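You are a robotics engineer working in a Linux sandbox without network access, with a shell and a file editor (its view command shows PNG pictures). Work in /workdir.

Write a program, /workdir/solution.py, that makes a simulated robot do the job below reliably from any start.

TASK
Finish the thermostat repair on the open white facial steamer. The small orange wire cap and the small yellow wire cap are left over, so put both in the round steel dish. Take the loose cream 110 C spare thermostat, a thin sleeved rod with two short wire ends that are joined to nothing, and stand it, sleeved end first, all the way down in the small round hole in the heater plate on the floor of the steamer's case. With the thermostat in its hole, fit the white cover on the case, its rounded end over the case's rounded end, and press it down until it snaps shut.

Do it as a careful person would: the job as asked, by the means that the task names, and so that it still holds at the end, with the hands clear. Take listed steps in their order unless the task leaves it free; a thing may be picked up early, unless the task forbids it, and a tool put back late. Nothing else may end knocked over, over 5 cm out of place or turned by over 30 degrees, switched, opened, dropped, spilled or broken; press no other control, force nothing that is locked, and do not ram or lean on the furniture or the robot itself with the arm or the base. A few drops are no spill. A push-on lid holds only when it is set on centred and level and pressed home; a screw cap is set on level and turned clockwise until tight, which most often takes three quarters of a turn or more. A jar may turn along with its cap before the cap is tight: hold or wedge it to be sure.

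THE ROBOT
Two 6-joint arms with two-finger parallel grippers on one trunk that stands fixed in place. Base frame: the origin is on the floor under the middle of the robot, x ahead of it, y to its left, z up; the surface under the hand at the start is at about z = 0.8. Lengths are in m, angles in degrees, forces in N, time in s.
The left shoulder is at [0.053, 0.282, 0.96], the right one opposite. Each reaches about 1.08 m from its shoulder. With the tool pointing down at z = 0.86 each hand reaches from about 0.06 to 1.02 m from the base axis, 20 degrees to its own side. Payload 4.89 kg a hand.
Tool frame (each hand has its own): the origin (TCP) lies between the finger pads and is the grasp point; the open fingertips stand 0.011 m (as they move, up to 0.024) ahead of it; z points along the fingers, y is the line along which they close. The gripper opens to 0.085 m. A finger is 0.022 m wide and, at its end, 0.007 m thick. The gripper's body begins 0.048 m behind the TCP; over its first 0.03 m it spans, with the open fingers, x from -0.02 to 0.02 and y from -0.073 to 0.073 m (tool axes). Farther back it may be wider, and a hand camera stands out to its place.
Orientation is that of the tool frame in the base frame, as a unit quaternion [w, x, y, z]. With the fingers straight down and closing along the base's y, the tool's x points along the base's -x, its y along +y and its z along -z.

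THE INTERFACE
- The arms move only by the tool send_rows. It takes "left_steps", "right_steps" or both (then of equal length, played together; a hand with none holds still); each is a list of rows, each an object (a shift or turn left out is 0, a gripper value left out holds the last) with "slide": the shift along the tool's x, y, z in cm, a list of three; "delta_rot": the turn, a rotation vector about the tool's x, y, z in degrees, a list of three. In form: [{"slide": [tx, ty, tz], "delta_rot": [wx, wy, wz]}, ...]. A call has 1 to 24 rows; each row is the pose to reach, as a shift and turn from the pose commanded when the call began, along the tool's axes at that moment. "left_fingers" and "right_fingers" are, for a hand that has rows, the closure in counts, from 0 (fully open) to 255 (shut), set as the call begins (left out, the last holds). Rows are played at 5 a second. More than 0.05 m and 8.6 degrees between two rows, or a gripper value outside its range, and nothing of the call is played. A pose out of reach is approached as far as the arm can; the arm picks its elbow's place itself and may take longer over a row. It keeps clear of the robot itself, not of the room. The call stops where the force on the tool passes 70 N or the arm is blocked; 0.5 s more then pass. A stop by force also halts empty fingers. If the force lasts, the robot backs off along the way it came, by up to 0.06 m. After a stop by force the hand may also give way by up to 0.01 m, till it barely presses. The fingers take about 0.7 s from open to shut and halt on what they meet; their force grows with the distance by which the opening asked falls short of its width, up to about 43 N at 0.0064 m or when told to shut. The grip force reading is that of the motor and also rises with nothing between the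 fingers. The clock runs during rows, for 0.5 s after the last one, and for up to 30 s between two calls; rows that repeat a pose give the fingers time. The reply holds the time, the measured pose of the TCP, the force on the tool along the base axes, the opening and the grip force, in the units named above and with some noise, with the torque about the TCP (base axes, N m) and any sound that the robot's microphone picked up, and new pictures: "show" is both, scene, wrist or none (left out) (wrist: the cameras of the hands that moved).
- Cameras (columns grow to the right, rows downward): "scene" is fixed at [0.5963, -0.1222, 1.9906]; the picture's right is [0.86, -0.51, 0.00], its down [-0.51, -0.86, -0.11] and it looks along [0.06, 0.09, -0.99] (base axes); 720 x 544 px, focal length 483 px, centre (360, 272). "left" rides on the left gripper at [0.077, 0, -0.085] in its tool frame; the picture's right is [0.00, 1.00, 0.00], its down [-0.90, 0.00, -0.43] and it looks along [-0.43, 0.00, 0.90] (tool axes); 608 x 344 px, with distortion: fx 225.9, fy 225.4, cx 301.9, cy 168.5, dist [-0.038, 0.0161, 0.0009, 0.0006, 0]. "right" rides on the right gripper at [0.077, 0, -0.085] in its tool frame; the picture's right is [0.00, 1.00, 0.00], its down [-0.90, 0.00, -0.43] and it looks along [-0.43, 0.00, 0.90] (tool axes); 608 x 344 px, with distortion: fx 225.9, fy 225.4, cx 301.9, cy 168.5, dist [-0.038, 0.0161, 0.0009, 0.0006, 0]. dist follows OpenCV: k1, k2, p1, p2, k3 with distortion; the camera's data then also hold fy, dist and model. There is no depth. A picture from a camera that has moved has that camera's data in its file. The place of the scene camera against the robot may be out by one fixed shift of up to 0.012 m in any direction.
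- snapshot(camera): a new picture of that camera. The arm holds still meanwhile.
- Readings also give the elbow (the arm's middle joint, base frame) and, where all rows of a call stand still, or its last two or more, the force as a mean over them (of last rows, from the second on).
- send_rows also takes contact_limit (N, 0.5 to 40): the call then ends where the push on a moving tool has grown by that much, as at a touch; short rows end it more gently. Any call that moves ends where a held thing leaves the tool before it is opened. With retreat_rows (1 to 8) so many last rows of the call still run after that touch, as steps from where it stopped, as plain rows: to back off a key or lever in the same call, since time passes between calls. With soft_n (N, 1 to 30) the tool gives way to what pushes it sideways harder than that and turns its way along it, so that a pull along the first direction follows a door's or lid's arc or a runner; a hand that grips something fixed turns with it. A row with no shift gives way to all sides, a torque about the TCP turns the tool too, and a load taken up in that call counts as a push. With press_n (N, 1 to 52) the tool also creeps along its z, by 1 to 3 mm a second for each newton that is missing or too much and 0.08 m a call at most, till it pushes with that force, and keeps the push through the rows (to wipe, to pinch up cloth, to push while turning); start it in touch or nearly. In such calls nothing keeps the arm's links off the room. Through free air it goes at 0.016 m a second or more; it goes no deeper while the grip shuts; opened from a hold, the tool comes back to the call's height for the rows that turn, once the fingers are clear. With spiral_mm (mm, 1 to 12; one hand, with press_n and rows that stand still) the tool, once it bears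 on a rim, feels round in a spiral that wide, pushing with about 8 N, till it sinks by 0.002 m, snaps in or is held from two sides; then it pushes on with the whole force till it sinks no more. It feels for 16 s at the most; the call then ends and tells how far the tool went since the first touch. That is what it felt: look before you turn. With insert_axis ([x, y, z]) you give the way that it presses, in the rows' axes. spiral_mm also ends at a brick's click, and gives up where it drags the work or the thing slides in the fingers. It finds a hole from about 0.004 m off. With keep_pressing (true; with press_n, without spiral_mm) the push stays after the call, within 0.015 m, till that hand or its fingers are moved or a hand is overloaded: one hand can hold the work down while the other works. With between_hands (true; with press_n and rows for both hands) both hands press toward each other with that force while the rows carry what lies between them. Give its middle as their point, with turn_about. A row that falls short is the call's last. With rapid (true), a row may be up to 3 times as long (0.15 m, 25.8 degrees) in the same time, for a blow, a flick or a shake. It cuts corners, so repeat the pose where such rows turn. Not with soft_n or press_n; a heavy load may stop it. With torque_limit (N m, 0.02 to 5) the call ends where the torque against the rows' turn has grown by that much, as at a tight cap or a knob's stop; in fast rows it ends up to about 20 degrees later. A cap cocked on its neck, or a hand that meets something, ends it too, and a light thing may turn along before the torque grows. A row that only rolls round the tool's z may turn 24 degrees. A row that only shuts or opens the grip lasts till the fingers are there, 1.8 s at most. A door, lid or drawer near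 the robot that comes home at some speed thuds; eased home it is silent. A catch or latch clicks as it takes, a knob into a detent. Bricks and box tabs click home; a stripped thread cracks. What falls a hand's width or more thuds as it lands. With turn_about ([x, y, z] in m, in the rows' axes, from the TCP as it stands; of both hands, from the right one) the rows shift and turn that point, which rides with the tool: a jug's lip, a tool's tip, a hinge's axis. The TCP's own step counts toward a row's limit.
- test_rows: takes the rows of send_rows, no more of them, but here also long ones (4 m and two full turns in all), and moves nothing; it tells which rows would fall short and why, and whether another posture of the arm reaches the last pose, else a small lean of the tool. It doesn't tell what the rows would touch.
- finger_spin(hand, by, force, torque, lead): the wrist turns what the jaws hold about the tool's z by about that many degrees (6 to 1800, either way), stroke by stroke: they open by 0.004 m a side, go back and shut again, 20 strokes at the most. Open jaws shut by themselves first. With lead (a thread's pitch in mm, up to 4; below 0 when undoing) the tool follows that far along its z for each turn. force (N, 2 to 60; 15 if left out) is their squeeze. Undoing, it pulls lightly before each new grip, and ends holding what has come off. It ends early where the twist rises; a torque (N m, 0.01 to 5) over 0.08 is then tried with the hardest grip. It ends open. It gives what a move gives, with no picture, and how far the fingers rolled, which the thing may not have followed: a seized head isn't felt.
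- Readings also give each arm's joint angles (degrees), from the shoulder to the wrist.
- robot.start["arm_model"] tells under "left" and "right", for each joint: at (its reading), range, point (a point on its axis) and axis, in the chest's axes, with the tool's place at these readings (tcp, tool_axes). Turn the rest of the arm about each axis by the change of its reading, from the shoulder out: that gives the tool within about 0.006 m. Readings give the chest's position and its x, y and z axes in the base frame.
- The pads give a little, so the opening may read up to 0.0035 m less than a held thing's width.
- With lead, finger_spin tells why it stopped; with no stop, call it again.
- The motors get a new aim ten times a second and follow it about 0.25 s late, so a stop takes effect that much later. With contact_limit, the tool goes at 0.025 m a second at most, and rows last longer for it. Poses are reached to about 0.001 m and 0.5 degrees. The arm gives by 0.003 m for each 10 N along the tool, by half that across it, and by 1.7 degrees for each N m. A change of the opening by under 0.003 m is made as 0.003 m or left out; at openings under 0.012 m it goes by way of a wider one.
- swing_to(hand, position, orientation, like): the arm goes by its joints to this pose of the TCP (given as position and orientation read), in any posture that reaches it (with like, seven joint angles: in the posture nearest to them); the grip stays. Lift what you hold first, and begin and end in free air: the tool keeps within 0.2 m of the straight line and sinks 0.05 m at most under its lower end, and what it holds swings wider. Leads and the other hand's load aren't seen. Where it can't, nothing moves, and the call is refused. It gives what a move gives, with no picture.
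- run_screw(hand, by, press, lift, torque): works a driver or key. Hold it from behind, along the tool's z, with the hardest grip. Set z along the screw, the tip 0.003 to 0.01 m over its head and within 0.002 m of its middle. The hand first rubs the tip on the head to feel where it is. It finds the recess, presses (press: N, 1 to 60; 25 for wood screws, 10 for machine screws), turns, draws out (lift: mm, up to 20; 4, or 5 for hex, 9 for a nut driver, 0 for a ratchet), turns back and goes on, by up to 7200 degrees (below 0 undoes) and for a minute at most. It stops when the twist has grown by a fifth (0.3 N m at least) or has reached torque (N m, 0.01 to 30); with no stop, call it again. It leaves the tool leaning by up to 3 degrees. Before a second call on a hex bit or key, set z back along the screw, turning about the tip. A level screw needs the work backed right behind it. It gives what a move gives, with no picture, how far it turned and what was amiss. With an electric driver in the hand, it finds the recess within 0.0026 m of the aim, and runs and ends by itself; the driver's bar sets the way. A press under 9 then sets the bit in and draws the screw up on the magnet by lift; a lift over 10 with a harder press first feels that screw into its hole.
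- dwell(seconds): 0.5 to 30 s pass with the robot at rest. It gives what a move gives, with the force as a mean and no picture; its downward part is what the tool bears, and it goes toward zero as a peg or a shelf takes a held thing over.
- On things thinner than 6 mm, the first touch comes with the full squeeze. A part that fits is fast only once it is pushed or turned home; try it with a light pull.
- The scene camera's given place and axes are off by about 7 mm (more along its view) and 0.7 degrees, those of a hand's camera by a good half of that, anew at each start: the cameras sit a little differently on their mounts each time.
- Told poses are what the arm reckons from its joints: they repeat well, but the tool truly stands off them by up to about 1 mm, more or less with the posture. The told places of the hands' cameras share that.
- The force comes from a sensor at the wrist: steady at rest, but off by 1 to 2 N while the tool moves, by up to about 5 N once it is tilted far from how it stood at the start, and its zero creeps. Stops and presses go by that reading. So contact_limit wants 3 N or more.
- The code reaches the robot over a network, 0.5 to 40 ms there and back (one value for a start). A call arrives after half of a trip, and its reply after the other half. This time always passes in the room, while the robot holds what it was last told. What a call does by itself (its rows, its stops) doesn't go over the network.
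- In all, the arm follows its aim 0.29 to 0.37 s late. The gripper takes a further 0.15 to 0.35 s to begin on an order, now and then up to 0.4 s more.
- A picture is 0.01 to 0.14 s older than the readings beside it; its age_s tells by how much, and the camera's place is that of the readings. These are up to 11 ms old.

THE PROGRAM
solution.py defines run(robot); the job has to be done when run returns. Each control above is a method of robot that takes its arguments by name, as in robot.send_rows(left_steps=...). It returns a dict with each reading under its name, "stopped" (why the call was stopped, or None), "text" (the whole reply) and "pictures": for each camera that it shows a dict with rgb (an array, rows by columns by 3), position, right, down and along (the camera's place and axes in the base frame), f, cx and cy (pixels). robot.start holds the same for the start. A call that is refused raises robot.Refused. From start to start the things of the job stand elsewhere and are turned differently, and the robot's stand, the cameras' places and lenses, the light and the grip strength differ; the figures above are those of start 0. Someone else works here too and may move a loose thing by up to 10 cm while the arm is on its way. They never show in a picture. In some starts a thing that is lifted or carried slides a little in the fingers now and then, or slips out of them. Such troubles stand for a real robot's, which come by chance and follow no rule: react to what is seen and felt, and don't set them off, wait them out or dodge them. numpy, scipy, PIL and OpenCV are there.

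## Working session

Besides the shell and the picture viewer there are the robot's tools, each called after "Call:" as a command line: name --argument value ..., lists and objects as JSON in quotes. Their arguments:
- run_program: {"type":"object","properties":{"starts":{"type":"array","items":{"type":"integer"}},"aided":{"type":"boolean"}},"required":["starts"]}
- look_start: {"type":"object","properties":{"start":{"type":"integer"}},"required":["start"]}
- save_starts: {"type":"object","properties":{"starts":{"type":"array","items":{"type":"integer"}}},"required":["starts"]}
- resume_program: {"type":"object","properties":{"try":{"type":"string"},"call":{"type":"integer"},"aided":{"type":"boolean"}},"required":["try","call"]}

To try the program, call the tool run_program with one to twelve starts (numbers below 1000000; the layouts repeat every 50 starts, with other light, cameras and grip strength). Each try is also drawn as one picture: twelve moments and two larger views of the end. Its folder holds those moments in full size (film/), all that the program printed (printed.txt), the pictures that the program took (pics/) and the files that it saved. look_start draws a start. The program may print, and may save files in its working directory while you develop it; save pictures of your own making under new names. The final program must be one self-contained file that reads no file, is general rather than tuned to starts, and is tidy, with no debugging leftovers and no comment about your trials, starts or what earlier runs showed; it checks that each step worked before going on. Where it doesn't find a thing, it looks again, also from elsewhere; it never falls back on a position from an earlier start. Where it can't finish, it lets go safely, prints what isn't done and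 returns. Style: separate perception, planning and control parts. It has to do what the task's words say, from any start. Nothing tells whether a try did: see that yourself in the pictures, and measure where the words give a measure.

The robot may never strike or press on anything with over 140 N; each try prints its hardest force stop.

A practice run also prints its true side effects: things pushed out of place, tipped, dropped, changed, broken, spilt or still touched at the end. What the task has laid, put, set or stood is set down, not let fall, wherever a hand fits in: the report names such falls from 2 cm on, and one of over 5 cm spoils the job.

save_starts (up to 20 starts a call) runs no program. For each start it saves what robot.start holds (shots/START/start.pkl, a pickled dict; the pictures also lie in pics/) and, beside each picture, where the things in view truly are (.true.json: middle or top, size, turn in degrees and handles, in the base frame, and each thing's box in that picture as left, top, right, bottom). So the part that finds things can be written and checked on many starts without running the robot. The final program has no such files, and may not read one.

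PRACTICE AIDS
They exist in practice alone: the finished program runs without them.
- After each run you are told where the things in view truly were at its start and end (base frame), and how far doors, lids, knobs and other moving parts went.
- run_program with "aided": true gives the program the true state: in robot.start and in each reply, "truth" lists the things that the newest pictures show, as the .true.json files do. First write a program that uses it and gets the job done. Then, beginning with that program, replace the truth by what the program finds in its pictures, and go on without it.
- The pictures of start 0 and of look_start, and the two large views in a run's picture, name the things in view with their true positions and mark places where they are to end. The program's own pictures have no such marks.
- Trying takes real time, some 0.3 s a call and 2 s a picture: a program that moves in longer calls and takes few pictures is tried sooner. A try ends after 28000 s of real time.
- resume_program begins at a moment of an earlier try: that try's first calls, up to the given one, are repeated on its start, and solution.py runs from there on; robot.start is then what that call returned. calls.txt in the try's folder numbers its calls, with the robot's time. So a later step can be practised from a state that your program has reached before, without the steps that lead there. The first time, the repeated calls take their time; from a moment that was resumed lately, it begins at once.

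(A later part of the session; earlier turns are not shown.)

```bash
cd /workdir && cat src/0_head.py src/4_control.py src/3_planning.py
```

```text
"""Finish the thermostat repair on the facial steamer.

The wire caps go into the steel dish, the spare thermostat into the heater hole, and the
cover onto the case.  Parts: geometry, the known shapes, perception, planning, control, job.
Lengths are in metres and angles in degrees, in the robot's base frame.
"""
import itertools
from dataclasses import dataclass, replace

import cv2
import numpy as np
from scipy.optimize import least_squares
from scipy.spatial.transform import Rotation


class Trouble(Exception):
    """A step did not work out; the message says what was seen or felt."""


# ---------------------------------------------------------------------------------------
# Geometry
# ---------------------------------------------------------------------------------------

UP = np.array([0.0, 0.0, 1.0])
FINGERS_DOWN = np.diag([-1.0, 1.0, -1.0])


def unit(vector):
    return vector / np.linalg.norm(vector, axis=-1, keepdims=True)


def wrap(angle):
    return (angle + 180.0) % 360.0 - 180.0


def bearing(vector):
    return np.degrees(np.arctan2(vector[1], vector[0]))


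def direction(heading):
    return np.array([np.cos(np.radians(heading)), np.sin(np.radians(heading)), 0.0])


def rotation(vector):
    return Rotation.from_rotvec(vector, degrees=True).as_matrix()


def rotation_vector(matrix):
    return Rotation.from_matrix(matrix).as_rotvec(degrees=True)


def swing(start, end):
    """The rotation vector of the shortest turn from one direction to another."""
    axis = np.cross(start, end)
    sine = np.linalg.norm(axis)
    return axis * np.degrees(np.arctan2(sine, start @ end)) / max(sine, 1e-12)


def downward(heading, lean=0.0, toward=None):
    """Tool axes with the fingers down and the camera facing `heading`.

    The fingers are then leaned to point toward `toward`, which is the heading if left out.
    """
    toward = heading if toward is None else toward
    return rotation(lean * direction(toward - 90)) @ rotation(heading * UP) @ FINGERS_DOWN


def robust_fit(misses, start, spread, noise):
    """The values, expected within `spread` of zero, for which most misses are within noise."""
    def residuals(values):
        miss = misses(values) / noise
        return np.append(np.sign(miss) * np.sqrt(np.log1p(miss ** 2)), values / spread)

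    return least_squares(residuals, start, x_scale=spread).x


@dataclass(frozen=True)
class Pose:
    """A frame: its origin and its axes as the columns of a matrix."""
    origin: np.ndarray
    axes: np.ndarray

    @staticmethod
    def level(origin, heading):
        return Pose(np.asarray(origin, float), rotation(heading * UP))

    @staticmethod
    def placing(local, point, axes):
        """The frame with these axes that has its point `local` at `point`."""
        return Pose(point - axes @ np.asarray(local, float), axes)

    @property
    def heading(self):
        return bearing(self.axes[:, 0])

    def world(self, local):
        return self.origin + np.asarray(local, float) @ self.axes.T

    def local(self, point):
        return (np.asarray(point, float) - self.origin) @ self.axes

    def shifted(self, shift):
        return Pose(self.origin + shift, self.axes)

    def at_height(self, z):
        return self.shifted((z - self.origin[2]) * UP)

    def toward(self, other, share):
        turn = rotation_vector(other.axes @ self.axes.T)
        return Pose(self.origin + share * (other.origin - self.origin), rotation(share * turn) @ self.axes)

    def inverse(self):
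        return Pose(-self.origin @ self.axes, self.axes.T)

    def __matmul__(self, other):
        return Pose(self.world(other.origin), self.axes @ other.axes)


# ---------------------------------------------------------------------------------------
# Control
# ---------------------------------------------------------------------------------------

ROWS_PER_CALL = 24
FREE_FORCE = 15.0       # the most that the wrist's sensor reads when nothing is in the way
ROUGHLY = 0.005         # how near is near enough in free air
SQUEEZE = 14.0


def play(paths, **options):
    """Plays a list of poses for one hand or for each, and tells whether that was stopped."""
    robot = next(iter(paths)).robot
    for first in range(0, max(map(len, paths.values())), ROWS_PER_CALL):
        parts = {hand: poses[first:first + ROWS_PER_CALL] for hand, poses in paths.items()}
        rows = {hand.name + "_steps": hand.rows(part) for hand, part in parts.items()}
        try:
            reply = robot.send_rows(**rows, **options)
        except robot.Refused as refusal:
            raise Trouble(f"a move was refused: {refusal}") from refusal
        for hand, part in parts.items():
            hand.take_in(reply, part)
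        if reply["stopped"]:
            return True
    return False


@dataclass(frozen=True)
class Load:
    """A held thing: its points in the tool frame, the range of its width, and a resting place."""
    name: str
    points: np.ndarray
    widths: tuple
    rest: Pose


class Hand:
    """One arm with its gripper and camera.  `aim` is the pose last commanded."""

    def __init__(self, robot, name, readings):
        self.robot, self.name, self.readings = robot, name, readings
        self.arm = Arm.from_model(robot.start["arm_model"][name], readings["chest position"])
        self.aim = self.pose
        self.mount, self.gains = np.zeros(6), np.ones(3)
        self.load = None
        self.heard_snap = False

    @property
    def pose(self):
        w, x, y, z = self.readings[self.name + "_orientation"]
        return Pose(np.array(self.readings[self.name + "_position"], float),
                    Rotation.from_quat([x, y, z, w]).as_matrix())

    @property
    def opening(self):
        return self.readings[self.name + "_gripper_width"]

    @property
    def body(self):
        return np.vstack([HAND, self.load.points]) if self.load else HAND

    def rows(self, poses):
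        return [{"slide": (100 * self.aim.local(pose.origin)).tolist(),
                 "delta_rot": rotation_vector(self.aim.axes.T @ pose.axes).tolist()}
                for pose in poses]

    def take_in(self, reply, poses):
        """Notes what came of playing the poses.  After a stop the aim lies on the way to them."""
        self.readings.update(reply)
        self.heard_snap |= "snap" in str(reply.get("heard"))
        way = self.arm.path([self.aim, *poses], step=0.0003, turn=0.1) if reply["stopped"] else poses[-1:]
        body = self.pose.world(HAND)
        self.aim = min(way, key=lambda pose: np.linalg.norm(pose.world(HAND) - body))
        if self.load and self.opening < self.load.widths[0]:
            lost, self.load = self.load, None
            raise Trouble(f"the {lost.name} slipped out of the {self.name} hand")

    def _play(self, poses, opening=None, **options):
        if opening is not None:
            options[self.name + "_fingers"] = finger_counts(opening)
        return play({self: poses}, **options)

    def can_follow(self, waypoints):
        if not all(map(self.arm.reaches, waypoints)):
            return False
        poses = self.arm.path([self.aim, *waypoints], step=0.25, turn=45)
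        try:
            reply = self.robot.test_rows(**{self.name + "_steps": self.rows(poses)})
        except self.robot.Refused:
            return False
        return not any("fall short" in key for key in reply)

    def move(self, goal, step=0.04, opening=None, within=0.0013):
        """Goes straight to the pose through free air, and backs off from anything that it meets."""
        start, step = self.aim, min(step, 0.025) if self.load else step
        for still_settling in (True, False, False, False):
            if self._play(self.arm.line(self.aim, goal, step) + [goal], opening):
                self.aim = self.pose
                raise Trouble(f"the {self.name} hand was stopped: {self.readings['stopped']}")
            if np.linalg.norm(self.readings[self.name + "_ft_force"]) > FREE_FORCE:
                self._play(self.arm.line(self.aim, start, 0.01)[:4])
                raise Trouble(f"the {self.name} hand met something")
            miss = np.linalg.norm(self.pose.origin - goal.origin)
            turned = np.linalg.norm(rotation_vector(self.pose.axes @ goal.axes.T)) > 1.0
            if miss < within and not turned:
                return
            if not still_settling:
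                self.aim = self.pose if turned else Pose(self.pose.origin, goal.axes)
        if miss > within + 0.002:
            raise Trouble(f"the {self.name} hand fell short of its goal")

    def settle(self, goal):
        """Goes to the pose; where the wrist sticks short of its heading, it comes at it anew."""
        for turn in (0.7, -0.7, 0.7, -0.7, 0.7):
            self.move(goal)
            if abs(wrap(self.pose.heading - goal.heading)) < 0.12:
                return
            self.move(Pose(goal.origin, rotation(turn * UP) @ goal.axes))
        self.move(goal)

    def travel(self, room, goals, above=0.0, opening=None):
        """Goes to the first of the goals that it can reach, or stops that far above it."""
        for goal in goals:
            hover = goal.shifted(above * UP)
            for route in room.routes(self.arm, self.aim, hover, self.body):
                if room.is_clear(hover, self.body) and self.can_follow([*route, goal]):
                    for waypoint in route:
                        self.move(waypoint, opening=opening, within=ROUGHLY)
                    if above:
                        self.move(hover)
                    return goal
        raise Trouble(f"the {self.name} hand has no way to its goal")

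    def park(self, room):
        """Goes out of the other hand's way.  Until the room is known, the hand is high above it."""
        goal = self.arm.parking
        if np.linalg.norm(self.aim.origin - goal.origin) > 0.01:
            routes = room.routes(self.arm, self.aim, goal, self.body) if room else ()
            for waypoint in next(iter(routes), [goal]):
                self.move(waypoint, within=ROUGHLY)

    def feel(self, shift, force=3.0):
        """Moves slowly by at most `shift`, and tells whether something was touched."""
        poses = self.arm.line(self.aim, self.aim.shifted(shift), step=0.002)
        return self._play(poses, contact_limit=force)

    def creep(self, goal):
        """Goes slowly to the pose where room is tight, and backs off from anything that it meets."""
        start = self.aim
        if self._play(self.arm.line(start, goal, step=0.005, turn=1.5), contact_limit=7.0):
            self._play(self.arm.line(self.aim, start, step=0.005, turn=1.5)[:8], contact_limit=FREE_FORCE)
            raise Trouble(f"the {self.name} hand met something")

    def nudge(self, shift):
        self.move(self.aim.shifted(shift), step=0.015)

    def press(self, force):
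        self._play([self.aim] * 4, press_n=force)

    def grip(self, opening):
        """Sets the fingers, which lets go of any load, and gives the opening that they reach."""
        self.load = None
        self._play([self.aim], opening)
        return self.opening

    def take(self, load, opening=0.0):
        """Shuts the fingers, and checks by their opening that they hold the thing."""
        before = self.opening
        if not load.widths[0] < self.grip(opening) < load.widths[1]:
            self.grip(before)
            raise Trouble(f"the {self.name} hand did not get hold of the {load.name}")
        self.load = load

    def let_go(self):
        self.grip(self.opening + 0.012)

    def look(self):
        reply = self.robot.snapshot(camera=self.name)
        self.readings.update(reply)
        view = View.from_picture(reply["pictures"][self.name], self.opening)
        return view.corrected(self.mount, self.gains)

    def look_from(self, poses):
        """Views from those of the poses, all high over the bench, that the arm can reach."""
        views = []
        for pose in poses:
            if self.can_follow([pose]):
                self.move(pose, opening=FULL_OPENING, within=ROUGHLY)
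                views.append(self.look())
        return views

    def calibrate(self, views):
        """Calibrates the camera on its first views, and gives them corrected."""
        mount, gains = calibrate_mount(views), calibrate_colours(views)
        self.mount, self.gains = self.mount + mount, self.gains * gains
        return [view.corrected(mount, gains) for view in views]


class Pair:
    """The two hands, carrying a thing between them."""

    def __init__(self, front, back):
        self.hands = front, back

    @property
    def span(self):
        return np.linalg.norm(self.hands[0].pose.origin - self.hands[1].pose.origin)

    @property
    def squeeze(self):
        front, back = (np.array(hand.readings[hand.name + "_ft_force"]) for hand in self.hands)
        return (front - back) @ self.pose.axes[:, 0] / 2

    @property
    def pose(self):
        """The frame midway between the hands, with x toward the front one."""
        front, back = (hand.pose for hand in self.hands)
        x = unit(front.origin - back.origin)
        z = unit(np.cross(x, front.axes[:, 1] - back.axes[:, 1]))
        return Pose((front.origin + back.origin) / 2, np.column_stack([x, np.cross(z, x), z]))

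    def _paths(self, frames):
        grasps = {hand: self.pose.inverse() @ hand.aim for hand in self.hands}
        return {hand: [frame @ grasp for frame in frames] for hand, grasp in grasps.items()}

    def _line(self, goal, step):
        start = self.pose
        count = int(np.linalg.norm(goal.origin - start.origin) / step) + 1
        return [start.toward(goal, k / count) for k in range(1, count + 1)]

    def can_follow(self, frames):
        return all(hand.can_follow(poses) for hand, poses in self._paths(frames).items())

    def spread(self, distance):
        """Moves the hands apart by the distance, or together."""
        shift = distance / 2 * self.pose.axes[:, 0]
        play({hand: [hand.aim.shifted(sign * share * shift) for share in (0.25, 0.5, 0.75, 1)]
              for hand, sign in zip(self.hands, (1, -1))})

    def take(self, span):
        """Closes in until the thing, which is expected to keep the hands that far apart, is held."""
        self.spread(span + 0.002 - self.span)
        play({hand: [hand.aim] * 8 for hand in self.hands}, between_hands=True, press_n=SQUEEZE)
        if abs(self.span - span) > 0.005:
            raise Trouble("the hands did not get hold of what they should carry")

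    def carry(self, goal):
        """Moves both hands as one, so that their spring keeps up the squeeze."""
        if play(self._paths(self._line(goal, 0.01) + [goal])) or self.squeeze < 0.4 * SQUEEZE:
            raise Trouble("the hands lost their hold on the way")

    def set_down(self, reach):
        """Sinks by at most the reach, until the thing is borne."""
        play(self._paths(self._line(self.pose.shifted(-reach * UP), 0.002)), contact_limit=3.0)

    def let_go(self):
        self.spread(0.026)


# ---------------------------------------------------------------------------------------
# Planning: arms and routes
# ---------------------------------------------------------------------------------------

# Places in the tool frame.
CAMERA = np.array([0.077, 0.0, -0.085])
SIGHT = np.array([-0.21, 0.0, 0.98])        # the line of sight that the fingers leave most free
FINGERTIPS = 0.024                          # ahead of the TCP, when the fingers are nearly shut
FINGER_CORNERS = np.array([[0.011, 0.0, FINGERTIPS], [-0.011, 0.0, FINGERTIPS]])
WRIST = np.array([0.0, 0.0, -0.242])        # where the last two axes of the arm meet
HAND = np.array([[x, side * y, z] for side in (-1, 1) for x, y, z in (
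    (0.0, 0.02, FINGERTIPS), (0.0, 0.05, 0.01), (0.0, 0.073, -0.05), (0.10, 0.03, -0.07))])

WRIST_LINK = 0.10
WRIST_RADIUS = 0.055
ARM_REACH = 0.81    # of upper arm and forearm, with the elbow still a little bent

FULL_OPENING = 0.085
LOW_TRAVEL_Z = 0.89
LAMP_Z = 1.20       # behind the steamer a lamp hangs over the bench, down to about this height


def finger_counts(opening):
    return int(round(np.interp(opening, [0, 0.0059, 0.0149, 0.0285, FULL_OPENING],
                               [255, 235, 210, 170, 0])))


@dataclass(frozen=True)
class Arm:
    """What is needed of an arm's build to keep its elbow and wrist within their ranges."""
    base: np.ndarray
    wrist_offset: float

    @staticmethod
    def from_model(model, chest):
        base = np.array(model["point"][0], float)
        offset = (np.array(model["tcp"]) - base) @ np.array(model["axis"][1])
        return Arm(base + chest, -np.sign(base[1]) * abs(offset))

    @property
    def side(self):
        return np.sign(self.base[1])

    @property
    def parking(self):
        return Pose(np.array([0.36, 0.56 * self.side, 1.15]), downward(0))

    def plane(self, point):
        """The heading of the arm's plane when its hand is at the point."""
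        reach = (point - self.base)[:2]
        sine = np.clip(self.wrist_offset / np.linalg.norm(reach), -1, 1)
        return bearing(reach) - np.degrees(np.arcsin(sine))

    def overreach(self, pose):
        """The level shift by which the pose lies beyond the arm's reach."""
        wrist = pose.world(WRIST)
        outward = direction(self.plane(wrist))
        link = WRIST_LINK * unit(np.cross(pose.axes[:, 2], np.cross(UP, outward)))
        span = wrist - link - self.base
        return outward * max(0.0, span @ outward - np.sqrt(max(0.0, ARM_REACH ** 2 - span[2] ** 2)))

    def reaches(self, pose):
        return np.linalg.norm(self.overreach(pose)) < 0.001

    def _lean_and_heading(self, pose):
        lean = swing(-UP, pose.axes[:, 2])
        heading = bearing((rotation(lean).T @ pose.axes @ FINGERS_DOWN)[:, 0])
        plane = self.plane(pose.origin)
        return lean, plane + wrap(heading - plane)

    def line(self, start, end, step, turn=7.0):
        """Poses along a straight line, turning the way that the wrist's range allows."""
        (lean0, heading0), (lean1, heading1) = map(self._lean_and_heading, (start, end))
        angle = np.hypot(np.linalg.norm(lean1 - lean0), heading1 - heading0)
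        count = int(np.ceil(max(np.linalg.norm(end.origin - start.origin) / step, angle / turn, 1)))
        return [Pose(start.origin + t * (end.origin - start.origin),
                     rotation(lean0 + t * (lean1 - lean0))
                     @ downward(heading0 + t * (heading1 - heading0)))
                for t in np.arange(1, count + 1) / count]

    def path(self, waypoints, step, turn=7.0):
        return [pose for start, end in itertools.pairwise(waypoints)
                for pose in self.line(start, end, step, turn)]

    def postures(self, point, headings):
        """Tool axes for work at the point: upright first, then leaning to reach far or near."""
        plane = self.plane(point)
        outward = 1 if np.linalg.norm((point - self.base)[:2]) > 0.55 else -1
        return [downward(heading, outward * lean, plane)
                for lean in (0, 8, 16, 24, 32) for heading in headings]


@dataclass(frozen=True)
class Room:
    """What the hands keep clear of on their ways: the steamer, and the lamp behind it."""
    case: Pose

    def _under_lamp(self, pose):
        """How far the wrist reaches in behind the steamer, and how far above the lamp's height."""
        wrist = pose.world(WRIST)
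        return wrist[0] - (self.case.origin[0] + 0.135), wrist[2] + WRIST_RADIUS - LAMP_Z

    def _hits_steamer(self, pose, body):
        points = self.case.local(pose.world(body))[:, None]
        return np.all((points > STEAMER[:, 0] - 0.02) & (points < STEAMER[:, 1] + 0.02), axis=2).any()

    def is_clear(self, pose, body):
        return not self._hits_steamer(pose, body) and min(self._under_lamp(pose)) < 0.04

    def _way_up(self, arm, pose, z):
        """Waypoints up to the height, backing out from under the lamp where that is needed."""
        way = [pose.at_height(z)]
        behind, above = self._under_lamp(way[0])
        if min(behind, above) > 0:
            way = [pose.at_height(max(pose.origin[2], z - above)), way[0].shifted([-behind, 0, 0])]
        return [pose] + [waypoint.shifted(-arm.overreach(waypoint)) for waypoint in way]

    def routes(self, arm, start, goal, body):
        """Lists of waypoints to the goal: those round the steamer first, then one over it."""
        hang = -min((body @ pose.axes[2]).min() for pose in (start, goal))
        lowest = max(LOW_TRAVEL_Z, start.origin[2], goal.origin[2])
        for z in (lowest, max(lowest, RIM_Z + 0.03 + hang)):
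            out, back = self._way_up(arm, start, z), self._way_up(arm, goal, z)
            middle = arm.line(out[-1], back[-1], 0.01)
            nearest = min(middle, key=lambda pose: np.linalg.norm(pose.origin - self.case.origin))
            away = (nearest.origin - self.case.origin) * [1, 1, 0]
            detour = nearest.shifted(0.25 * direction(bearing(away)) - away)
            for between in ([], [detour]):
                waypoints = out + between + back[::-1]
                if not any(self._hits_steamer(pose, body) for pose in arm.path(waypoints[1:-1], 0.02)):
                    yield without_repeats(waypoints)[1:]


def without_repeats(poses):
    return poses[:1] + [b for a, b in itertools.pairwise(poses)
                        if not (np.allclose(a.origin, b.origin, atol=2e-4) and np.allclose(a.axes, b.axes))]


# ---------------------------------------------------------------------------------------
# Planning: where to look from and how to grip
# ---------------------------------------------------------------------------------------

def viewpoint(target, distance, axes):
    """The tool pose from which the hand's camera sees the target at that distance."""
    return Pose.placing(CAMERA + distance * SIGHT, target, axes)


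def viewpoints(arm, target, distance, heading=None):
    """Such poses in their order of preference."""
    heading = arm.plane(target) if heading is None else heading
    return [viewpoint(target, distance + farther, axes)
            for farther in (0.0, 0.08) for turn in (0, -45, 45, -90, 90)
            for axes in arm.postures(target, [heading + turn])]


def overview_poses(arm):
    """Poses from which the hand's camera sees its half of the bench."""
    return [Pose(np.array([x, y * arm.side, 1.16]), downward(heading * arm.side, lean))
            for x, y, heading, lean in ((0.40, 0.45, -40, -10), (0.42, 0.22, 0, 0),
                                        (0.42, 0.16, -85, -12), (0.60, 0.22, -30, 10),
                                        (0.62, 0.42, 0, 0))]


def ring_poses(arm, target):
    """Views of the target in many orientations, on which a camera can be calibrated."""
    plane = arm.plane(target)
    return [viewpoint(target, distance,
                      downward(plane + arm.side * heading, lean, plane + arm.side * toward))
            for heading, lean, toward, distance in (
                (-110, 0, 0, 0.26), (-110, 25, -110, 0.26), (-55, -12, -55, 0.24), (0, 25, 0, 0.26),
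                (0, -12, 0, 0.22), (55, 15, -40, 0.26), (110, 25, 110, 0.26), (110, 0, 0, 0.24),
                (160, 0, 0, 0.24))]


def cap_grasps(arm, cap):
    """Tool poses with the fingertips on either side of the cap."""
    plane = arm.plane(cap.origin)
    headings = sorted((cap.heading, cap.heading + 180), key=lambda h: abs(wrap(h - plane)))
    return [Pose.placing([0, 0, FINGERTIPS - CAP.width / 2], cap.origin, axes)
            for axes in arm.postures(cap.origin, headings)]


def dish_places(arm, dish, side):
    """Tool poses with the fingertips on the floor of the dish, to one side of its middle."""
    plane = arm.plane(dish.origin)
    spot = dish.at_height(DISH_FLOOR_Z).origin + side * 0.017 * direction(plane + 90)
    return [Pose.placing([0, 0, FINGERTIPS], spot, axes)
            for axes in arm.postures(spot, [plane, plane - 45, plane + 45])]


# The thermostat's frame in the hand that lifts it off the bench by its sleeve, and in the
# hand that then takes it over by its wires.
BY_SLEEVE = Pose(np.array([-0.010, 0.0, FINGERTIPS - 0.0032]), FINGERS_DOWN)
BY_WIRES = Pose(np.array([0.0065, 0.0, 0.049]), np.array([[0.0, 1, 0], [0, 0, -1], [-1, 0, 0]]))
TIP = np.array([-THERMOSTAT.length / 2 - THERMOSTAT_TIP, 0.0, 0.0])     # in its own frame


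def handover_poses(giver, dish):
    """The poses of giver and taker, leaning toward each other over a free part of the bench."""
    def room_from_dish(place):      # also behind the rod, as the giver's camera sees it
        return min(np.linalg.norm(place[:2] - [0, 0.08 * giver.side] - dish.origin[:2]), 0.18)

    place = max((np.array([0.40, y * giver.side, 0.93]) for y in (0.18, 0.26, 0.0)), key=room_from_dish)
    give = Pose(place, downward(-90 * giver.side, 45))
    take = Pose.placing(BY_WIRES.origin, give.world(BY_SLEEVE.origin), downward(0, 45, 90 * giver.side))
    return give, take


def lay_down_pose(arm, spot):
    """The tool pose in which a thermostat held by its wires lies as flat as it can at the spot."""
    return Pose.placing(BY_WIRES.world(TIP), spot, downward(90 * arm.side, -60))


def insertion_pose(case, rod):
    """The tool pose that has the rod, given in the tool frame, upright at the hole's mouth."""
    axes = downward(case.heading - 79)      # the hand fits between the wires this way round
    axes = rotation(swing(axes @ rod.axes[:, 0], UP)) @ axes
    return Pose.placing(rod.world(TIP), case.world(HOLE), axes)


def search_offsets():
    """Level shifts in rings round the aim, nearest first."""
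    return [radius * direction(360 * k / count)
            for radius, count in ((0.0, 1), (0.0025, 6), (0.005, 10)) for k in range(count)]


# The cover is too wide for one hand, and droops from its small catch.  So it is only slid by
# the catch, and is carried between the open fingertips of both hands, which lean toward its
# ends.  These are the frames of the tools in that of the cover.
AT_CATCH = Pose(np.array([0.1184, 0.0, FINGERTIPS - COVER_FEET]), downward(180))
AT_NOSE = Pose.placing([0.011, 0, 0.022], [0.1060, 0, 0.0035], downward(0, -33))
AT_REAR = Pose.placing([0.011, 0, 0.021], [-0.1075, 0, 0.0035], downward(180, -33))
END_OPENINGS = (0.04, 0.05)
CARRY_Z = RIM_Z + COVER_FEET + 0.02


def beside_catch(cover):
    """The tool pose from which the open fingers slide in on either side of the catch."""
    return cover @ AT_CATCH.shifted([0.0055, 0, 0])


def beside_ends(cover, gap, height=0.0):
    """The tool poses that stand off the cover's nose and off its rear by the gap."""
    return cover @ AT_NOSE.shifted([gap, 0, height]), cover @ AT_REAR.shifted([-gap, 0, height])


def above_ends(cover):
    """Tool poses that look at the ends: the one at the nose is higher than the steamer."""
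    return beside_ends(cover, 0.04, 0.17)[0], beside_ends(cover, 0.03, 0.10)[1]


def alongside(case, cover):
    """The place for the cover on its side of the steamer, near enough for both hands."""
    side = np.sign(case.local(cover.origin)[1])
    return (case @ Pose.level([-0.197, 0.171 * side, 0], -2 * side)).at_height(BENCH_Z + COVER_FEET)


def drawing_route(cover, place, grip_z):
    """Tool poses that slide the cover into line with the place, and then along that line.

    The nose is lifted a little on the way, so that it rides over the edge of a mat.
    """
    heel = np.array([COVER.points[:, 0].min(), 0, -COVER_FEET])
    nose_up = Pose.placing(heel, heel, rotation([0, -2.5, 0]))
    in_line = place.shifted(min(0.0, place.local(cover.origin)[0]) * place.axes[:, 0])
    return [pose.at_height(grip_z - AT_CATCH.origin[2]) @ nose_up @ AT_CATCH
            for pose in (cover, in_line, place)]


def carrying_route(cover, case):
    """Poses of the cover: up beside the steamer, across, and down to just over the rim."""
    seat = case @ SEAT
    return [cover.shifted(0.03 * cover.axes[:, 0]).at_height(CARRY_Z), seat.at_height(CARRY_Z),
            seat.at_height(RIM_Z + COVER_FEET + 0.004)]


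def cover_misfit(place, cover):
    """How far the cover's outline lies from the place at most, seen from above."""
    return np.linalg.norm((cover.world(COVER.points) - place.world(COVER.points))[:, :2], axis=1).max()


def pressing_poses(arm, case):
    """Tool poses with the shut fingertips on the middle of the seated cover."""
    middle = (case @ SEAT).world([-0.013, 0, COVER_TOP])
    return [Pose.placing([0, 0, FINGERTIPS], middle, downward(heading))
            for heading in (case.heading - 90, arm.plane(middle))]
```

```bash
cd /workdir && cat src/1_shapes.py src/2a_camera.py src/2b_outline.py
```

```text
# ---------------------------------------------------------------------------------------
# The shapes of the things
# ---------------------------------------------------------------------------------------

@dataclass(frozen=True, eq=False)
class Shape:
    """A level outline with its outward normals, and the wall above it as (scale, height)."""
    points: np.ndarray
    normals: np.ndarray
    wall: np.ndarray

    @staticmethod
    def from_edges(edges, wall=((1.0, 0.0),), spacing=0.004):
        """Builds it of polygonal lines on the side y > 0, from +x to -x, and their mirror."""
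        points, normals = [], []
        for start, end in (pair for edge in edges for pair in itertools.pairwise(np.array(edge))):
            count = max(1, round(np.linalg.norm(end - start) / spacing))
            along = unit(end - start)
            points += [[*(start + (end - start) * (k + 0.5) / count), 0] for k in range(count)]
            normals += [[along[1], -along[0], 0]] * count
        mirrored = [np.vstack([half, np.multiply(half, [1, -1, 1])]) for half in (points, normals)]
        return Shape(*mirrored, np.array(wall))

    @staticmethod
    def circle(radius):
        return Shape.from_edges([[radius * direction(a)[:2] for a in range(0, 181, 5)]])

    def silhouette(self, eye):
        """For each point of the outline, the point of its wall that stands out farthest."""
        scale, height = self.wall.T
        levels = self.points[:, None] * scale[:, None] + UP * height[:, None]
        outward = np.sum((levels - eye) * self.normals[:, None], axis=2) / (eye[2] - height)
        return levels[np.arange(len(levels)), np.argmax(outward, axis=1)]


@dataclass(frozen=True)
class Rod:
    """A small cylinder with the ranges of its hue, saturation and brightness."""
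    name: str
    length: float
    width: float
    hue: tuple
    saturation: tuple
    brightness: float


BENCH_Z = 0.80

# The frames of the case and the cover have x toward the rounded nose.  The case's is in the
# plane of its rim, the cover's in that of its lower edge, just over the other when it is on.
RIM = Shape.from_edges((
    ((0.1066, 0.0089), (0.1056, 0.0160), (0.1037, 0.0257), (0.0997, 0.0344), (0.0942, 0.0426),
     (0.0872, 0.0490), (0.0798, 0.0533), (0.0729, 0.0567), (0.0201, 0.0668), (-0.1019, 0.0889)),
    ((-0.1135, 0.0560), (-0.1125, 0.0400), (-0.1117, 0.0200), (-0.1117, 0.0))))
RIM_Z = 0.945
COVER = Shape.from_edges((
    ((0.1085, 0.0083), (0.1076, 0.0153), (0.1056, 0.0256), (0.1024, 0.0334), (0.0976, 0.0412),
     (0.0921, 0.0477), (0.0852, 0.0521), (0.0754, 0.0574), (0.0245, 0.0678), (-0.0976, 0.0893)),
    ((-0.1097, 0.0570), (-0.1088, 0.0410), (-0.1082, 0.0200), (-0.1083, 0.0))),
    wall=((1.0, 0.0), (0.993, 0.008), (0.943, 0.016), (0.85, 0.020)))
COVER_FEET = 0.009          # below its lower edge
COVER_TOP = 0.0215
SEAT = Pose.level([0.0, 0.0, 0.002], 0)

DISH_RADIUS = 0.075
DISH = Shape.circle(DISH_RADIUS)
DISH_RIM_Z = 0.842
DISH_FLOOR_Z = 0.814

CAP = Rod("wire cap", 0.030, 0.009,                     # orange or yellow
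          hue=(18, 65), saturation=(0.5, 1), brightness=0.35)
THERMOSTAT = Rod("spare thermostat", 0.034, 0.007,      # the size is that of its sleeve
                 hue=(30, 85), saturation=(0, 0.36), brightness=0.55)
THERMOSTAT_TIP = 0.006                                  # the bare metal beyond the sleeve

HOLE = np.array([0.0166, -0.028, -0.094])       # its mouth, in the case's frame
HOLE_RADIUS = 0.005
HOLE_DEPTH = 0.032


# Boxes round the case with its controls and round the nozzle, in the case's frame.
STEAMER = np.array([[[-0.115, -0.115, -0.2], [0.112, 0.115, 0.0]],
                    [[-0.350, -0.035, -0.2], [-0.110, 0.035, -0.02]]])

# ---------------------------------------------------------------------------------------
# Perception: cameras
# ---------------------------------------------------------------------------------------

OPEN_FINGER = np.array([[0.0, 1.0], [0.22, 0.70], [0.30, 0.56], [0.40, 0.56], [0.40, 0.70],
                        [0.34, 0.88], [0.5, 0.88], [0.5, 1.0]])     # as shares of the picture


def free_of_gripper(shape, opening):
    """A mask of the pixels in which a hand camera does not see its own gripper."""
    height, width = shape
    free = np.ones(shape, np.uint8)
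    if opening < 0.08:
        free[int(0.56 * height):] = 0
    for finger in (OPEN_FINGER, OPEN_FINGER * [-1, 1] + [1, 0]):
        cv2.fillPoly(free, [np.int32(finger * [width, height])], 0)
    return free


@dataclass(frozen=True, eq=False)
class View:
    """A picture with its camera, whose axes are the picture's right, down and along."""
    rgb: np.ndarray
    free: np.ndarray
    camera: Pose
    lens: np.ndarray
    distortion: np.ndarray

    @staticmethod
    def from_picture(picture, opening):
        u, _, v = np.linalg.svd(np.column_stack([picture[k] for k in ("right", "down", "along")]))
        lens = np.array([[picture["f"], 0, picture["cx"]],
                         [0, picture.get("fy", picture["f"]), picture["cy"]], [0, 0, 1]], float)
        rgb = np.ascontiguousarray(picture["rgb"])
        return View(rgb, free_of_gripper(rgb.shape[:2], opening),
                    Pose(np.array(picture["position"], float), u @ v), lens,
                    np.array(picture.get("dist", np.zeros(5)), float))

    def corrected(self, mount, gains):
        """The view with its camera shifted and turned on its mount, and its colours balanced."""
        unclipped = np.clip((255.0 - self.rgb.max(axis=2, keepdims=True)) / 20, 0, 1)
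        balanced = self.rgb * (1 + (gains - 1) * unclipped)
        return replace(self, camera=self.camera @ Pose(mount[:3], rotation(mount[3:])),
                       rgb=np.uint8(np.clip(balanced + 0.5, 0, 255)))

    def project(self, points):
        local = self.camera.local(points)
        depth = np.maximum(local[..., 2], 1e-6)
        x, y = np.clip(local[..., 0] / depth, -3, 3), np.clip(local[..., 1] / depth, -3, 3)
        k1, k2, p1, p2, k3 = self.distortion
        r2 = x * x + y * y
        radial = 1 + r2 * (k1 + r2 * (k2 + r2 * k3))
        bent = np.stack([x * radial + 2 * p1 * x * y + p2 * (r2 + 2 * x * x),
                         y * radial + 2 * p2 * x * y + p1 * (r2 + 2 * y * y)], axis=-1)
        return bent * np.diag(self.lens)[:2] + self.lens[:2, 2]

    def local_rays(self, pixels):
        pixels = np.asarray(pixels, float).reshape(-1, 1, 2)
        flat = cv2.undistortPointsIter(pixels, self.lens, self.distortion, None, None,
                                       (3, 30, 1e-9)).reshape(-1, 2)
        return unit(np.column_stack([flat, np.ones(len(flat))]))

    def sample(self, points):
        """The colours at a two-dimensional array of points, and which of them are in sight."""
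        pixels = self.project(points).astype(np.float32)
        colours = cv2.remap(self.rgb.astype(np.float32), pixels, None, cv2.INTER_CUBIC,
                            borderMode=cv2.BORDER_REPLICATE)
        seen = cv2.remap(self.free, pixels, None, cv2.INTER_NEAREST) > 0
        return np.clip(colours, 0, 255), seen


def matched_rays(views):
    """Pairs of view numbers, and of rays in camera axes, that show the same spot."""
    sift = cv2.SIFT_create(nfeatures=1500, contrastThreshold=0.01)
    features = {}
    for number, view in enumerate(views):
        grey = cv2.cvtColor(view.rgb, cv2.COLOR_RGB2GRAY) / 255.0
        spots, descriptors = sift.detectAndCompute(np.uint8(255 * grey ** 0.6), view.free)
        if len(spots) > 2:
            features[number] = view.local_rays([spot.pt for spot in spots]), descriptors
    numbers, rays = [], []
    for i, j in itertools.combinations(features, 2):
        for best, second in cv2.BFMatcher().knnMatch(features[i][1], features[j][1], k=2):
            if best.distance < 0.75 * second.distance:
                numbers.append((i, j))
                rays.append((features[i][0][best.queryIdx], features[j][0][best.trainIdx]))
    return np.array(numbers), np.array(rays)


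def calibrate_mount(views):
    """The shift and turn of a hand camera on its mount that make its views agree."""
    numbers, rays = matched_rays(views)
    if len(numbers) < 200:
        raise Trouble("the hand camera's pictures have too little in common to calibrate it")
    origins = np.array([view.camera.origin for view in views])
    axes = np.array([view.camera.axes for view in views])
    spread = np.repeat([0.004, 0.4], 3)

    def misses(mount, chosen):
        pairs = numbers[chosen]
        a, b = np.einsum("nkij,nkj->kni", (axes @ rotation(mount[3:]))[pairs], rays[chosen])
        baseline = np.diff((origins + axes @ mount[:3])[pairs], axis=1)[:, 0]
        scale = np.sqrt(np.sum(np.cross(baseline, a) ** 2 + np.cross(baseline, b) ** 2, axis=1))
        return views[0].lens[0, 0] * np.sum(np.cross(a, b) * baseline, axis=1) / (scale + 1e-9)

    mount = np.zeros(6)
    for limit in (12.0, 5.0, 2.0, 1.2, 1.0):
        chosen = np.abs(misses(mount, slice(None))) < limit
        mount = robust_fit(lambda trial: misses(trial, chosen), mount, spread, 0.5 * limit)
    return mount


def calibrate_colours(views):
    """The gains that make the darker greys of the views neutral."""
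    pixels = np.vstack([view.rgb[view.free > 0][::11] for view in views]).astype(float)
    bright, dim = pixels.max(axis=1), pixels.min(axis=1)
    greys = pixels[(dim > 0.65 * bright) & (bright > 25) & (bright < 140)]
    return 1 / np.median(greys / greys.mean(axis=1, keepdims=True), axis=0)


# ---------------------------------------------------------------------------------------
# Perception: large things, by their outlines
# ---------------------------------------------------------------------------------------

BENCH_AREA = (0.15, 1.10, -0.75, 0.75)      # least and greatest x, least and greatest y


def around(point, radius):
    return point[0] - radius, point[0] + radius, point[1] - radius, point[1] + radius


def level_grid(area, z, cell):
    """Points of a level plane, with x growing along the columns and y along the rows."""
    x, y = np.meshgrid(np.arange(area[0], area[1], cell), np.arange(area[2], area[3], cell))
    return np.stack([x, y, np.full_like(x, z)], axis=-1)


def edge_maps(views, grid, bins):
    """For each of so many directions, how well the views agree on an edge across it."""
    total = np.zeros((bins, *grid.shape[:2]), np.float32)
    count = np.zeros(grid.shape[:2], np.float32)
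    for view in views:
        colours, seen = view.sample(grid)
        seen = cv2.erode(np.uint8(seen), np.ones((5, 5))).astype(np.float32)
        image = cv2.GaussianBlur(np.log(colours + 20), None, 0.7)
        dx, dy = (cv2.Sobel(image, -1, *order, scale=1 / 8) for order in ((1, 0), (0, 1)))
        xx, yy, xy = (product.mean(axis=2) for product in (dx * dx, dy * dy, dx * dy))
        for k in range(bins):
            angle = 2 * np.pi * k / bins
            total[k] += seen * ((xx - yy) * np.cos(angle) + 2 * xy * np.sin(angle)) / (xx + yy + 0.003)
        count += seen
    return total / (count + 0.3 * np.sqrt(len(views)))


def search_outline(views, shape, z, area, headings, cell=0.004, bins=16):
    """The level pose at height z in which the outline best matches edges, and its score."""
    margin = int(np.abs(shape.points).max() * 1.4 / cell)
    grid = level_grid(np.add(area, np.array([-1, 1, -1, 1]) * margin * cell), z, cell)
    maps = [cv2.blur(m, (2, 2)) for m in edge_maps(views, grid, bins)]
    rows, columns = (size - 2 * margin for size in grid.shape[:2])
    best = None, -1.0
    for heading in headings:
        frame = Pose.level(np.zeros(3), heading)
        offsets = np.rint(frame.world(shape.points[::2]) / cell + 0.5).astype(int) + margin
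        kinds = np.rint(bearing(frame.world(shape.normals[::2]).T) * bins / 180).astype(int) % bins
        score = sum(maps[k][y:y + rows, x:x + columns] for (x, y, _), k in zip(offsets, kinds))
        row, column = np.unravel_index(np.argmax(score), score.shape)
        if score[row, column] / len(kinds) > best[1]:
            best = (Pose.level(grid[row + margin, column + margin], heading),
                    score[row, column] / len(kinds))
    return best


def find_edges(view, points, normals, reach):
    """Where a pale body ends, within reach of each point along its normal, and which were found."""
    step = 0.00025
    offsets = np.arange(-reach - 0.002, reach + 0.002, step)
    tangents = np.cross(UP, normals)
    lines = points[:, None] + offsets[:, None] * normals[:, None]
    samples = [view.sample(lines + side * tangents[:, None]) for side in (-0.0012, 0, 0.0012)]
    colours = np.mean([colour for colour, _ in samples], axis=0)
    seen = np.all([mask for _, mask in samples], axis=(0, 2))
    slope = np.gradient(cv2.GaussianBlur(colours, (9, 1), 1.6), axis=1) * 0.001 / step
    tint = np.stack([slope[..., 0] - slope[..., 1], slope[..., 2] - slope[..., 1]], axis=-1)
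    strength = np.hypot(np.maximum(-slope.mean(axis=2), 0), np.linalg.norm(tint, axis=2))
    peak = np.argmax(strength * np.exp(-0.5 * (offsets / (1.2 * reach)) ** 2), axis=1)
    weights = np.maximum(strength - 0.6 * strength[np.arange(len(peak)), peak, None], 0)
    weights *= np.abs(offsets - offsets[peak, None]) < 0.0016
    found = weights @ offsets / (weights.sum(axis=1) + 1e-9)
    strong = strength[np.arange(len(peak)), peak] > 8
    return points + found[:, None] * normals, seen, seen & strong & (np.abs(found) < reach)


# How far a fit may shift a pose along its axes, and turn it about them.
LEVEL = (0.02, 0.02, 1e-5, 1e-3, 1e-3, 10.0)
PITCHED = (0.02, 0.02, 0.003, 1e-3, 0.5, 10.0)
ASKEW = (0.02, 0.02, 0.004, 1.5, 1.5, 10.0)


def fit_outline(views, shape, guess, freedom=LEVEL, reaches=(0.008, 0.003, 0.002)):
    """Refines a pose on the silhouette; also gives the share of the outline that agrees."""
    spread = np.append(freedom, 0.0005)

    def posed(change):
        return guess @ Pose(change[:3], rotation(change[3:6]))

    change = np.zeros(7)
    for reach in reaches:
        pose, sightings, in_sight = posed(change), [], 0
        for view in views:
            points = shape.silhouette(pose.local(view.camera.origin))
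            normals = shape.normals @ pose.axes.T
            edges, seen, found = find_edges(view, pose.world(points), normals, reach)
            planes = unit(np.cross(np.cross(UP, normals), edges - view.camera.origin))
            planes *= np.sign(np.sum(planes * normals, axis=1))[:, None]
            sightings.append(np.hstack([points, planes, edges])[found])
            in_sight += seen.sum()
        points, planes, edges = np.hsplit(np.vstack(sightings), 3)
        if len(points) < 20:
            return guess, 0.0

        def misses(trial):
            return np.sum((posed(trial).world(points) - edges) * planes, axis=1) + trial[6]

        change = robust_fit(misses, change, spread, 0.15 * reach)
    return posed(change), np.sum(np.abs(misses(change)) < 0.001) / in_sight
```

```bash
cd /workdir && cat src/2c_small.py src/2d_things.py; cat dev/ed.py; cat dev/trace.py; ls runs | tail -30
```

```text
# ---------------------------------------------------------------------------------------
# Perception: small things, by their colours
# ---------------------------------------------------------------------------------------

@dataclass(frozen=True, eq=False)
class Sighting:
    """A rod seen from `eye`, with its direction and how well it fits what is looked for."""
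    centre: np.ndarray
    along: np.ndarray
    eye: np.ndarray
    score: float


def colour_mask(view, rod, grid):
    """Which points of a grid have about the rod's colour, the colours, and which are in sight."""
    colours, seen = view.sample(grid)
    hue, saturation, brightness = cv2.split(cv2.cvtColor(colours / 255, cv2.COLOR_RGB2HSV))
    warm = ((hue > 12) & (hue < 100)) | (saturation < 0.08)
    mask = (seen & warm & (brightness > rod.brightness)
            & (saturation >= rod.saturation[0]) & (saturation <= rod.saturation[1]))
    return cv2.morphologyEx(np.uint8(mask), cv2.MORPH_CLOSE, np.ones((3, 3))), colours, seen


def sight_rods(view, rod, grid):
    """The blobs on a level grid that have the rod's colour and size."""
    mask, colours, seen = colour_mask(view, rod, grid)
    border = cv2.erode(np.uint8(seen), np.ones((5, 5)), borderValue=0) == 0
    count, labels, stats, _ = cv2.connectedComponentsWithStats(mask)
    cell = np.linalg.norm(grid[0, 1] - grid[0, 0])
    sizes = stats[:, cv2.CC_STAT_AREA] * cell ** 2 / (rod.length * rod.width)
    for label in np.flatnonzero((sizes > 0.4) & (sizes < 2.6)):
        blob = labels == label
        centre = grid[blob].mean(axis=0)
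        variances, axes = np.linalg.eigh(np.cov(grid[blob].T))
        (width, length), (across, along) = np.sqrt(12 * np.abs(variances[1:])), axes.T[1:]
        sight = unit(centre - view.camera.origin)
        colour = np.median(colours[blob], axis=0)[None, None] / 255
        tone, tint, brightness = cv2.cvtColor(colour, cv2.COLOR_RGB2HSV).ravel()
        if border[blob].any() or sight[2] > -0.55 or tint < 0.05 or not rod.hue[0] < tone <= rod.hue[1]:
            continue
        widened = rod.width * np.hypot(1, sight @ across / sight[2])
        misfit = np.hypot(np.log(length / rod.length) / 0.2, np.log(width / widened + 1e-9) / 0.3)
        if misfit < 2:
            yield Sighting(centre, along, view.camera.origin,
                           np.exp(-0.25 * misfit ** 2) * brightness ** 2)


def meeting_point(sightings):
    """Where the lines of sight meet; where they are nearly parallel, it keeps its height."""
    matrix = 0.03 * np.outer(UP, UP)
    vector = matrix @ sightings[0].centre
    for sighting in sightings:
        sight = unit(sighting.centre - sighting.eye)
        matrix = matrix + np.eye(3) - np.outer(sight, sight)
        vector = vector + sighting.eye - sight * (sight @ sighting.eye)
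    return np.linalg.solve(matrix, vector)


def find_rod(views, rod, area, allowed, z=BENCH_Z + 0.007):
    """The level pose of the best rod in the area, with x along it, or None.

    Only sightings that are `allowed` count, and marks that lie flat on the bench do not.
    """
    grid = level_grid(area, z, np.clip((area[1] - area[0]) / 500, 0.0005, 0.0014))
    sightings = [s for view in views for s in sight_rods(view, rod, grid) if allowed(s)]
    best, best_score = None, 0.0
    for first in sightings:
        group = [s for s in sightings if np.linalg.norm(s.centre - first.centre) < 0.012]
        centre = meeting_point(group)
        score = sum(s.score for s in group)
        if centre[2] > BENCH_Z + 0.0015 and score > best_score:
            along = sum(s.score * s.along * np.sign(s.along @ first.along) for s in group)
            best, best_score = Pose.level(centre, bearing(along)), score
    return best


def frame_grid(frame, half_length, half_width, cell):
    """Points of a frame's xy-plane, with its origin in the middle."""
    x, y = (cell * np.arange(-round(half / cell), round(half / cell) + 1)
            for half in (half_length, half_width))
    return frame.world(np.stack(np.broadcast_arrays(x, y[:, None], 0.0), axis=-1))


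def fit_sleeve(view, guess, reach, turns):
    """The thermostat in the xy-plane of a guessed frame, and how plain it is.

    The frame has its origin in the middle of the sleeve, and x toward the wires.
    """
    cell, half = 0.0004, THERMOSTAT.length / 2
    x, y, _ = frame_grid(Pose.level(np.zeros(3), 0), half + 0.006, 0.0068, cell).T
    sleeve = (np.abs(x) < half) & (np.abs(y) < THERMOSTAT.width / 2)
    metal = ((x < -half) & (np.abs(y) < 0.0029)) * 0.6 + ((x > half) & (np.abs(y) < 0.0024)) * 0.2
    template = np.float32([sleeve + metal, sleeve]).T.copy()
    rows, columns = template.shape[0] // 2, template.shape[1] // 2
    best = guess, -1.0
    for turn in turns:
        frame = guess @ Pose.level(np.zeros(3), turn)
        grid = frame_grid(frame, reach + columns * cell, reach + rows * cell, cell)
        colours, _ = view.sample(grid)
        cream = np.clip(colours[..., :2].min(axis=2) - colours[..., 2], 0, 25)
        match = cv2.matchTemplate(cv2.merge([colours[..., 1] / 6, cream]), template,
                                  cv2.TM_CCOEFF_NORMED)
        _, score, _, (column, row) = cv2.minMaxLoc(match)
        if score > best[1]:
            best = Pose(grid[row + rows, column + columns], frame.axes), score
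    return best


def toward_wires(view, sleeve):
    """The level sleeve's frame, turned so that x points to the end with the wires."""
    def wire_marks(frame):
        beyond = frame.shifted(frame.axes[:, 0] * (THERMOSTAT.length / 2 + 0.0145))
        colours, _ = view.sample(frame_grid(beyond, 0.005, 0.008, 0.0004))
        across = colours.mean(axis=1)
        middle = np.abs(np.linspace(-0.008, 0.008, len(across))) < 0.0035
        return np.abs(across[middle] - np.median(across[~middle], axis=0)).mean()

    return max((sleeve, Pose.level(sleeve.origin, sleeve.heading + 180)), key=wire_marks)


def hole_plainness(views, case):
    """How plainly the best of the views shows an empty dark hole at its place in the case."""
    cell, radius = 0.00025, HOLE_RADIUS + 0.003
    disc = frame_grid(Pose.level(np.zeros(3), 0), radius, radius, cell)
    template = np.float32(np.linalg.norm(disc, axis=2) > HOLE_RADIUS)
    grid = frame_grid(Pose(case.world(HOLE), case.axes), radius + 0.002, radius + 0.002, cell)
    images = [np.log(colours.mean(axis=2) + 10)
              for colours, seen in (view.sample(grid) for view in views) if seen.all()]
    return max((cv2.matchTemplate(image, template, cv2.TM_CCOEFF_NORMED).max() for image in images),
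               default=0.0)


def behind_steamer(case, sighting):
    """Whether the line of sight runs into the open case or through it."""
    eye, point = case.local(sighting.eye), case.local(sighting.centre)
    at_rim = point + (eye - point) * point[2] / (point[2] - eye[2])
    return bool(np.all(np.sum((at_rim - RIM.points) * RIM.normals, axis=1) < 0.004))


# ---------------------------------------------------------------------------------------
# Perception: the things of the job.  Each finder gives a pose, or None.
# ---------------------------------------------------------------------------------------

ALL_HEADINGS = range(0, 360, 4)


def find_outline(views, shape, z, area, headings, freedom=LEVEL):
    """Searches for an outline at about the height and refines it; gives it as a level pose."""
    guess, _ = search_outline(views, shape, z + shape.wall[-1, 1] / 3, area, headings)
    pose, share = fit_outline(views, shape, guess.at_height(z), freedom, (0.012, 0.006, 0.003, 0.002))
    return Pose.level(pose.origin, pose.heading) if share > 0.5 else None


def find_case(views, area):
    return find_outline(views, RIM, RIM_Z, area, ALL_HEADINGS)


def find_cover(views, area):
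    return find_outline(views, COVER, BENCH_Z + COVER_FEET, area, ALL_HEADINGS, PITCHED)


def measure_cover(views, guess):
    """The cover near a guessed pose; either of its ends may also be a little higher or lower."""
    cover, share = fit_outline(views, COVER, guess, PITCHED)
    note("share", share)
    return cover if share > 0.5 else None


def looks_open(view, case):
    """Whether the dark inside of the case is to be seen."""
    colours, _ = view.sample(frame_grid(case, 0.05, 0.03, 0.002))
    note("dark", np.mean(colours.max(axis=2) < 90))
    return np.mean(colours.max(axis=2) < 90) > 0.15


def find_cover_on_case(view, case):
    """The cover in its seat, or higher and askew with its lip on the rim."""
    return find_outline([view], COVER, RIM_Z + 0.005, around(case.origin, 0.05),
                        case.heading + np.arange(-30, 31, 3), ASKEW)


def find_dish(views, area):
    return find_outline(views, DISH, DISH_RIM_Z, area, [0])


def count_caps_in_dish(view, dish):
    """Goes by the area of their colours, as they may lie against each other."""
    cell = 0.0005
    grid = level_grid(around(dish.origin, DISH_RADIUS), DISH_FLOOR_Z + CAP.width / 2, cell)
    mask, _, _ = colour_mask(view, CAP, grid)
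    inside = np.linalg.norm((grid - dish.origin)[..., :2], axis=2) < 0.8 * DISH_RADIUS
    note("area", mask[inside].sum() * cell ** 2 / (CAP.length * CAP.width))
    return int(mask[inside].sum() * cell ** 2 / (CAP.length * CAP.width) + 0.55)


def is_in_dish(point, dish):
    return np.linalg.norm((point - dish.origin)[:2]) < DISH_RADIUS


def find_loose_cap(views, area, case, dish):
    """A wire cap that is neither in the steamer nor in the dish."""
    return find_rod(views, CAP, area,
                    lambda s: not behind_steamer(case, s) and not is_in_dish(s.centre, dish))


def find_thermostat(views, area, case):
    return find_rod(views, THERMOSTAT, area, lambda s: not behind_steamer(case, s))


def measure_thermostat(view, rough):
    """The frame of the thermostat that lies on the bench, from a close view."""
    lying = toward_wires(view, rough.at_height(BENCH_Z + THERMOSTAT.width / 2))
    sleeve, score = fit_sleeve(view, lying, 0.006, range(-6, 7))
    return sleeve if score > 0.6 else None


def sub(f,a,b,n=1):
    f='/workdir/src/'+f
    s=open(f).read(); assert s.count(a)>=1,(f,a); open(f,'w').write(s.replace(a,b,n))
def between(f,a,b,new):
    f='/workdir/src/'+f
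    s=open(f).read(); i=s.index(a); j=s.index(b,i) if b else len(s); open(f,'w').write(s[:i]+new+s[j:])

import pickle as _pk, time as _tm
np.set_printoptions(precision=4, suppress=True, linewidth=200)
_R={}
import os as _os
QUIET=('rough','found','close','area','bench','down','gripped','sleeve','wires','depth','plain','dark','share','slid','span','carried','rod','staged','held','laid','   off','top','seat')
def note(tag,*a):
    out=[]
    for x in a:
        if isinstance(x,Pose): out.append(f"{x.origin.round(4).tolist()} h{x.heading:.2f}")
        elif isinstance(x,(float,np.floating)): out.append(f"{x:.4f}")
        else: out.append(str(x))
    head=f"[{_R.get('rd',{}).get('clock',0):.0f} p{_R.get('n',0)-1}]"
    with open('log.txt','a') as f: _print(head,tag,*out,file=f)
    if tag not in QUIET: _print(head,tag,*out,flush=True)
_print=print
def print(*a):
    with open('log.txt','a') as f: _print(*a,file=f)
    _print(*a,flush=True)
_look=Hand.look; _init=Hand.__init__; _play0=play
def _init2(s,robot,name,rd): _init(s,robot,name,rd); _R['rd']=rd; _R['aided']='truth' in rd
def _look2(s):
    v=_look(s); n=_R.get('n',0); _R['n']=n+1
    _pk.dump(dict(rgb=v.rgb,free=v.free,camera=(v.camera.origin,v.camera.axes),lens=v.lens,dist=v.distortion,hand=s.name,tool=(s.pose.origin,s.pose.axes),width=s.opening,mount=s.mount,gains=s.gains,truth=s.readings.get('truth')),open(f'p{n}.pkl','wb'))
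    return v
def play(paths,**k):
    a0={s:s.aim for s in paths}
    try: return _play0(paths,**k)
    finally:
      for s,poses in paths.items():
        r=s.readings
        if (r.get('stopped') and not (k.get('contact_limit') and 'as much as was asked' in r['stopped'])) or r.get('heard'): note('   !',s.name,str(r.get('stopped'))[:110],r.get('heard'),s.pose,s.opening)
        e=s.pose.origin-poses[-1].origin
        if r.get('stopped'):
            d=unit(poses[-1].origin-a0[s].origin+1e-9); e=e-d*(e@d)
        if np.linalg.norm(e)>0.008 and len(paths)==1 and not k.get('press_n'): note('   off',s.name,(e*1e3).round(1),s.pose,r[s.name+'_joint angles'],r[s.name+'_ft_force'],len(poses),k)
        r.pop('heard',None)
Hand.look=_look2; Hand.__init__=_init2
def truth(robot,name,cam='scene'):
    if not _R.get('aided'): return ''
    r=robot.snapshot(camera=cam)
    return [(t.get('centre'),t.get('yaw'),t.get('tilt'),t.get('foot_top_z')) for t in r.get('truth') or [] if name in t['name']]
041_start48
041_start5
042_start103
042_start106
042_start107
042_start108
042_start109
042_start110
042_start112
042_start113
042_start114
042_start115
042_start116
042_start154
043_start48
044_start48
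045_start48
046_start48
047_start217
047_start218
047_start219
047_start220
047_start221
047_start222
047_start223
047_start224
047_start225
047_start227
047_start228
047_start237
```

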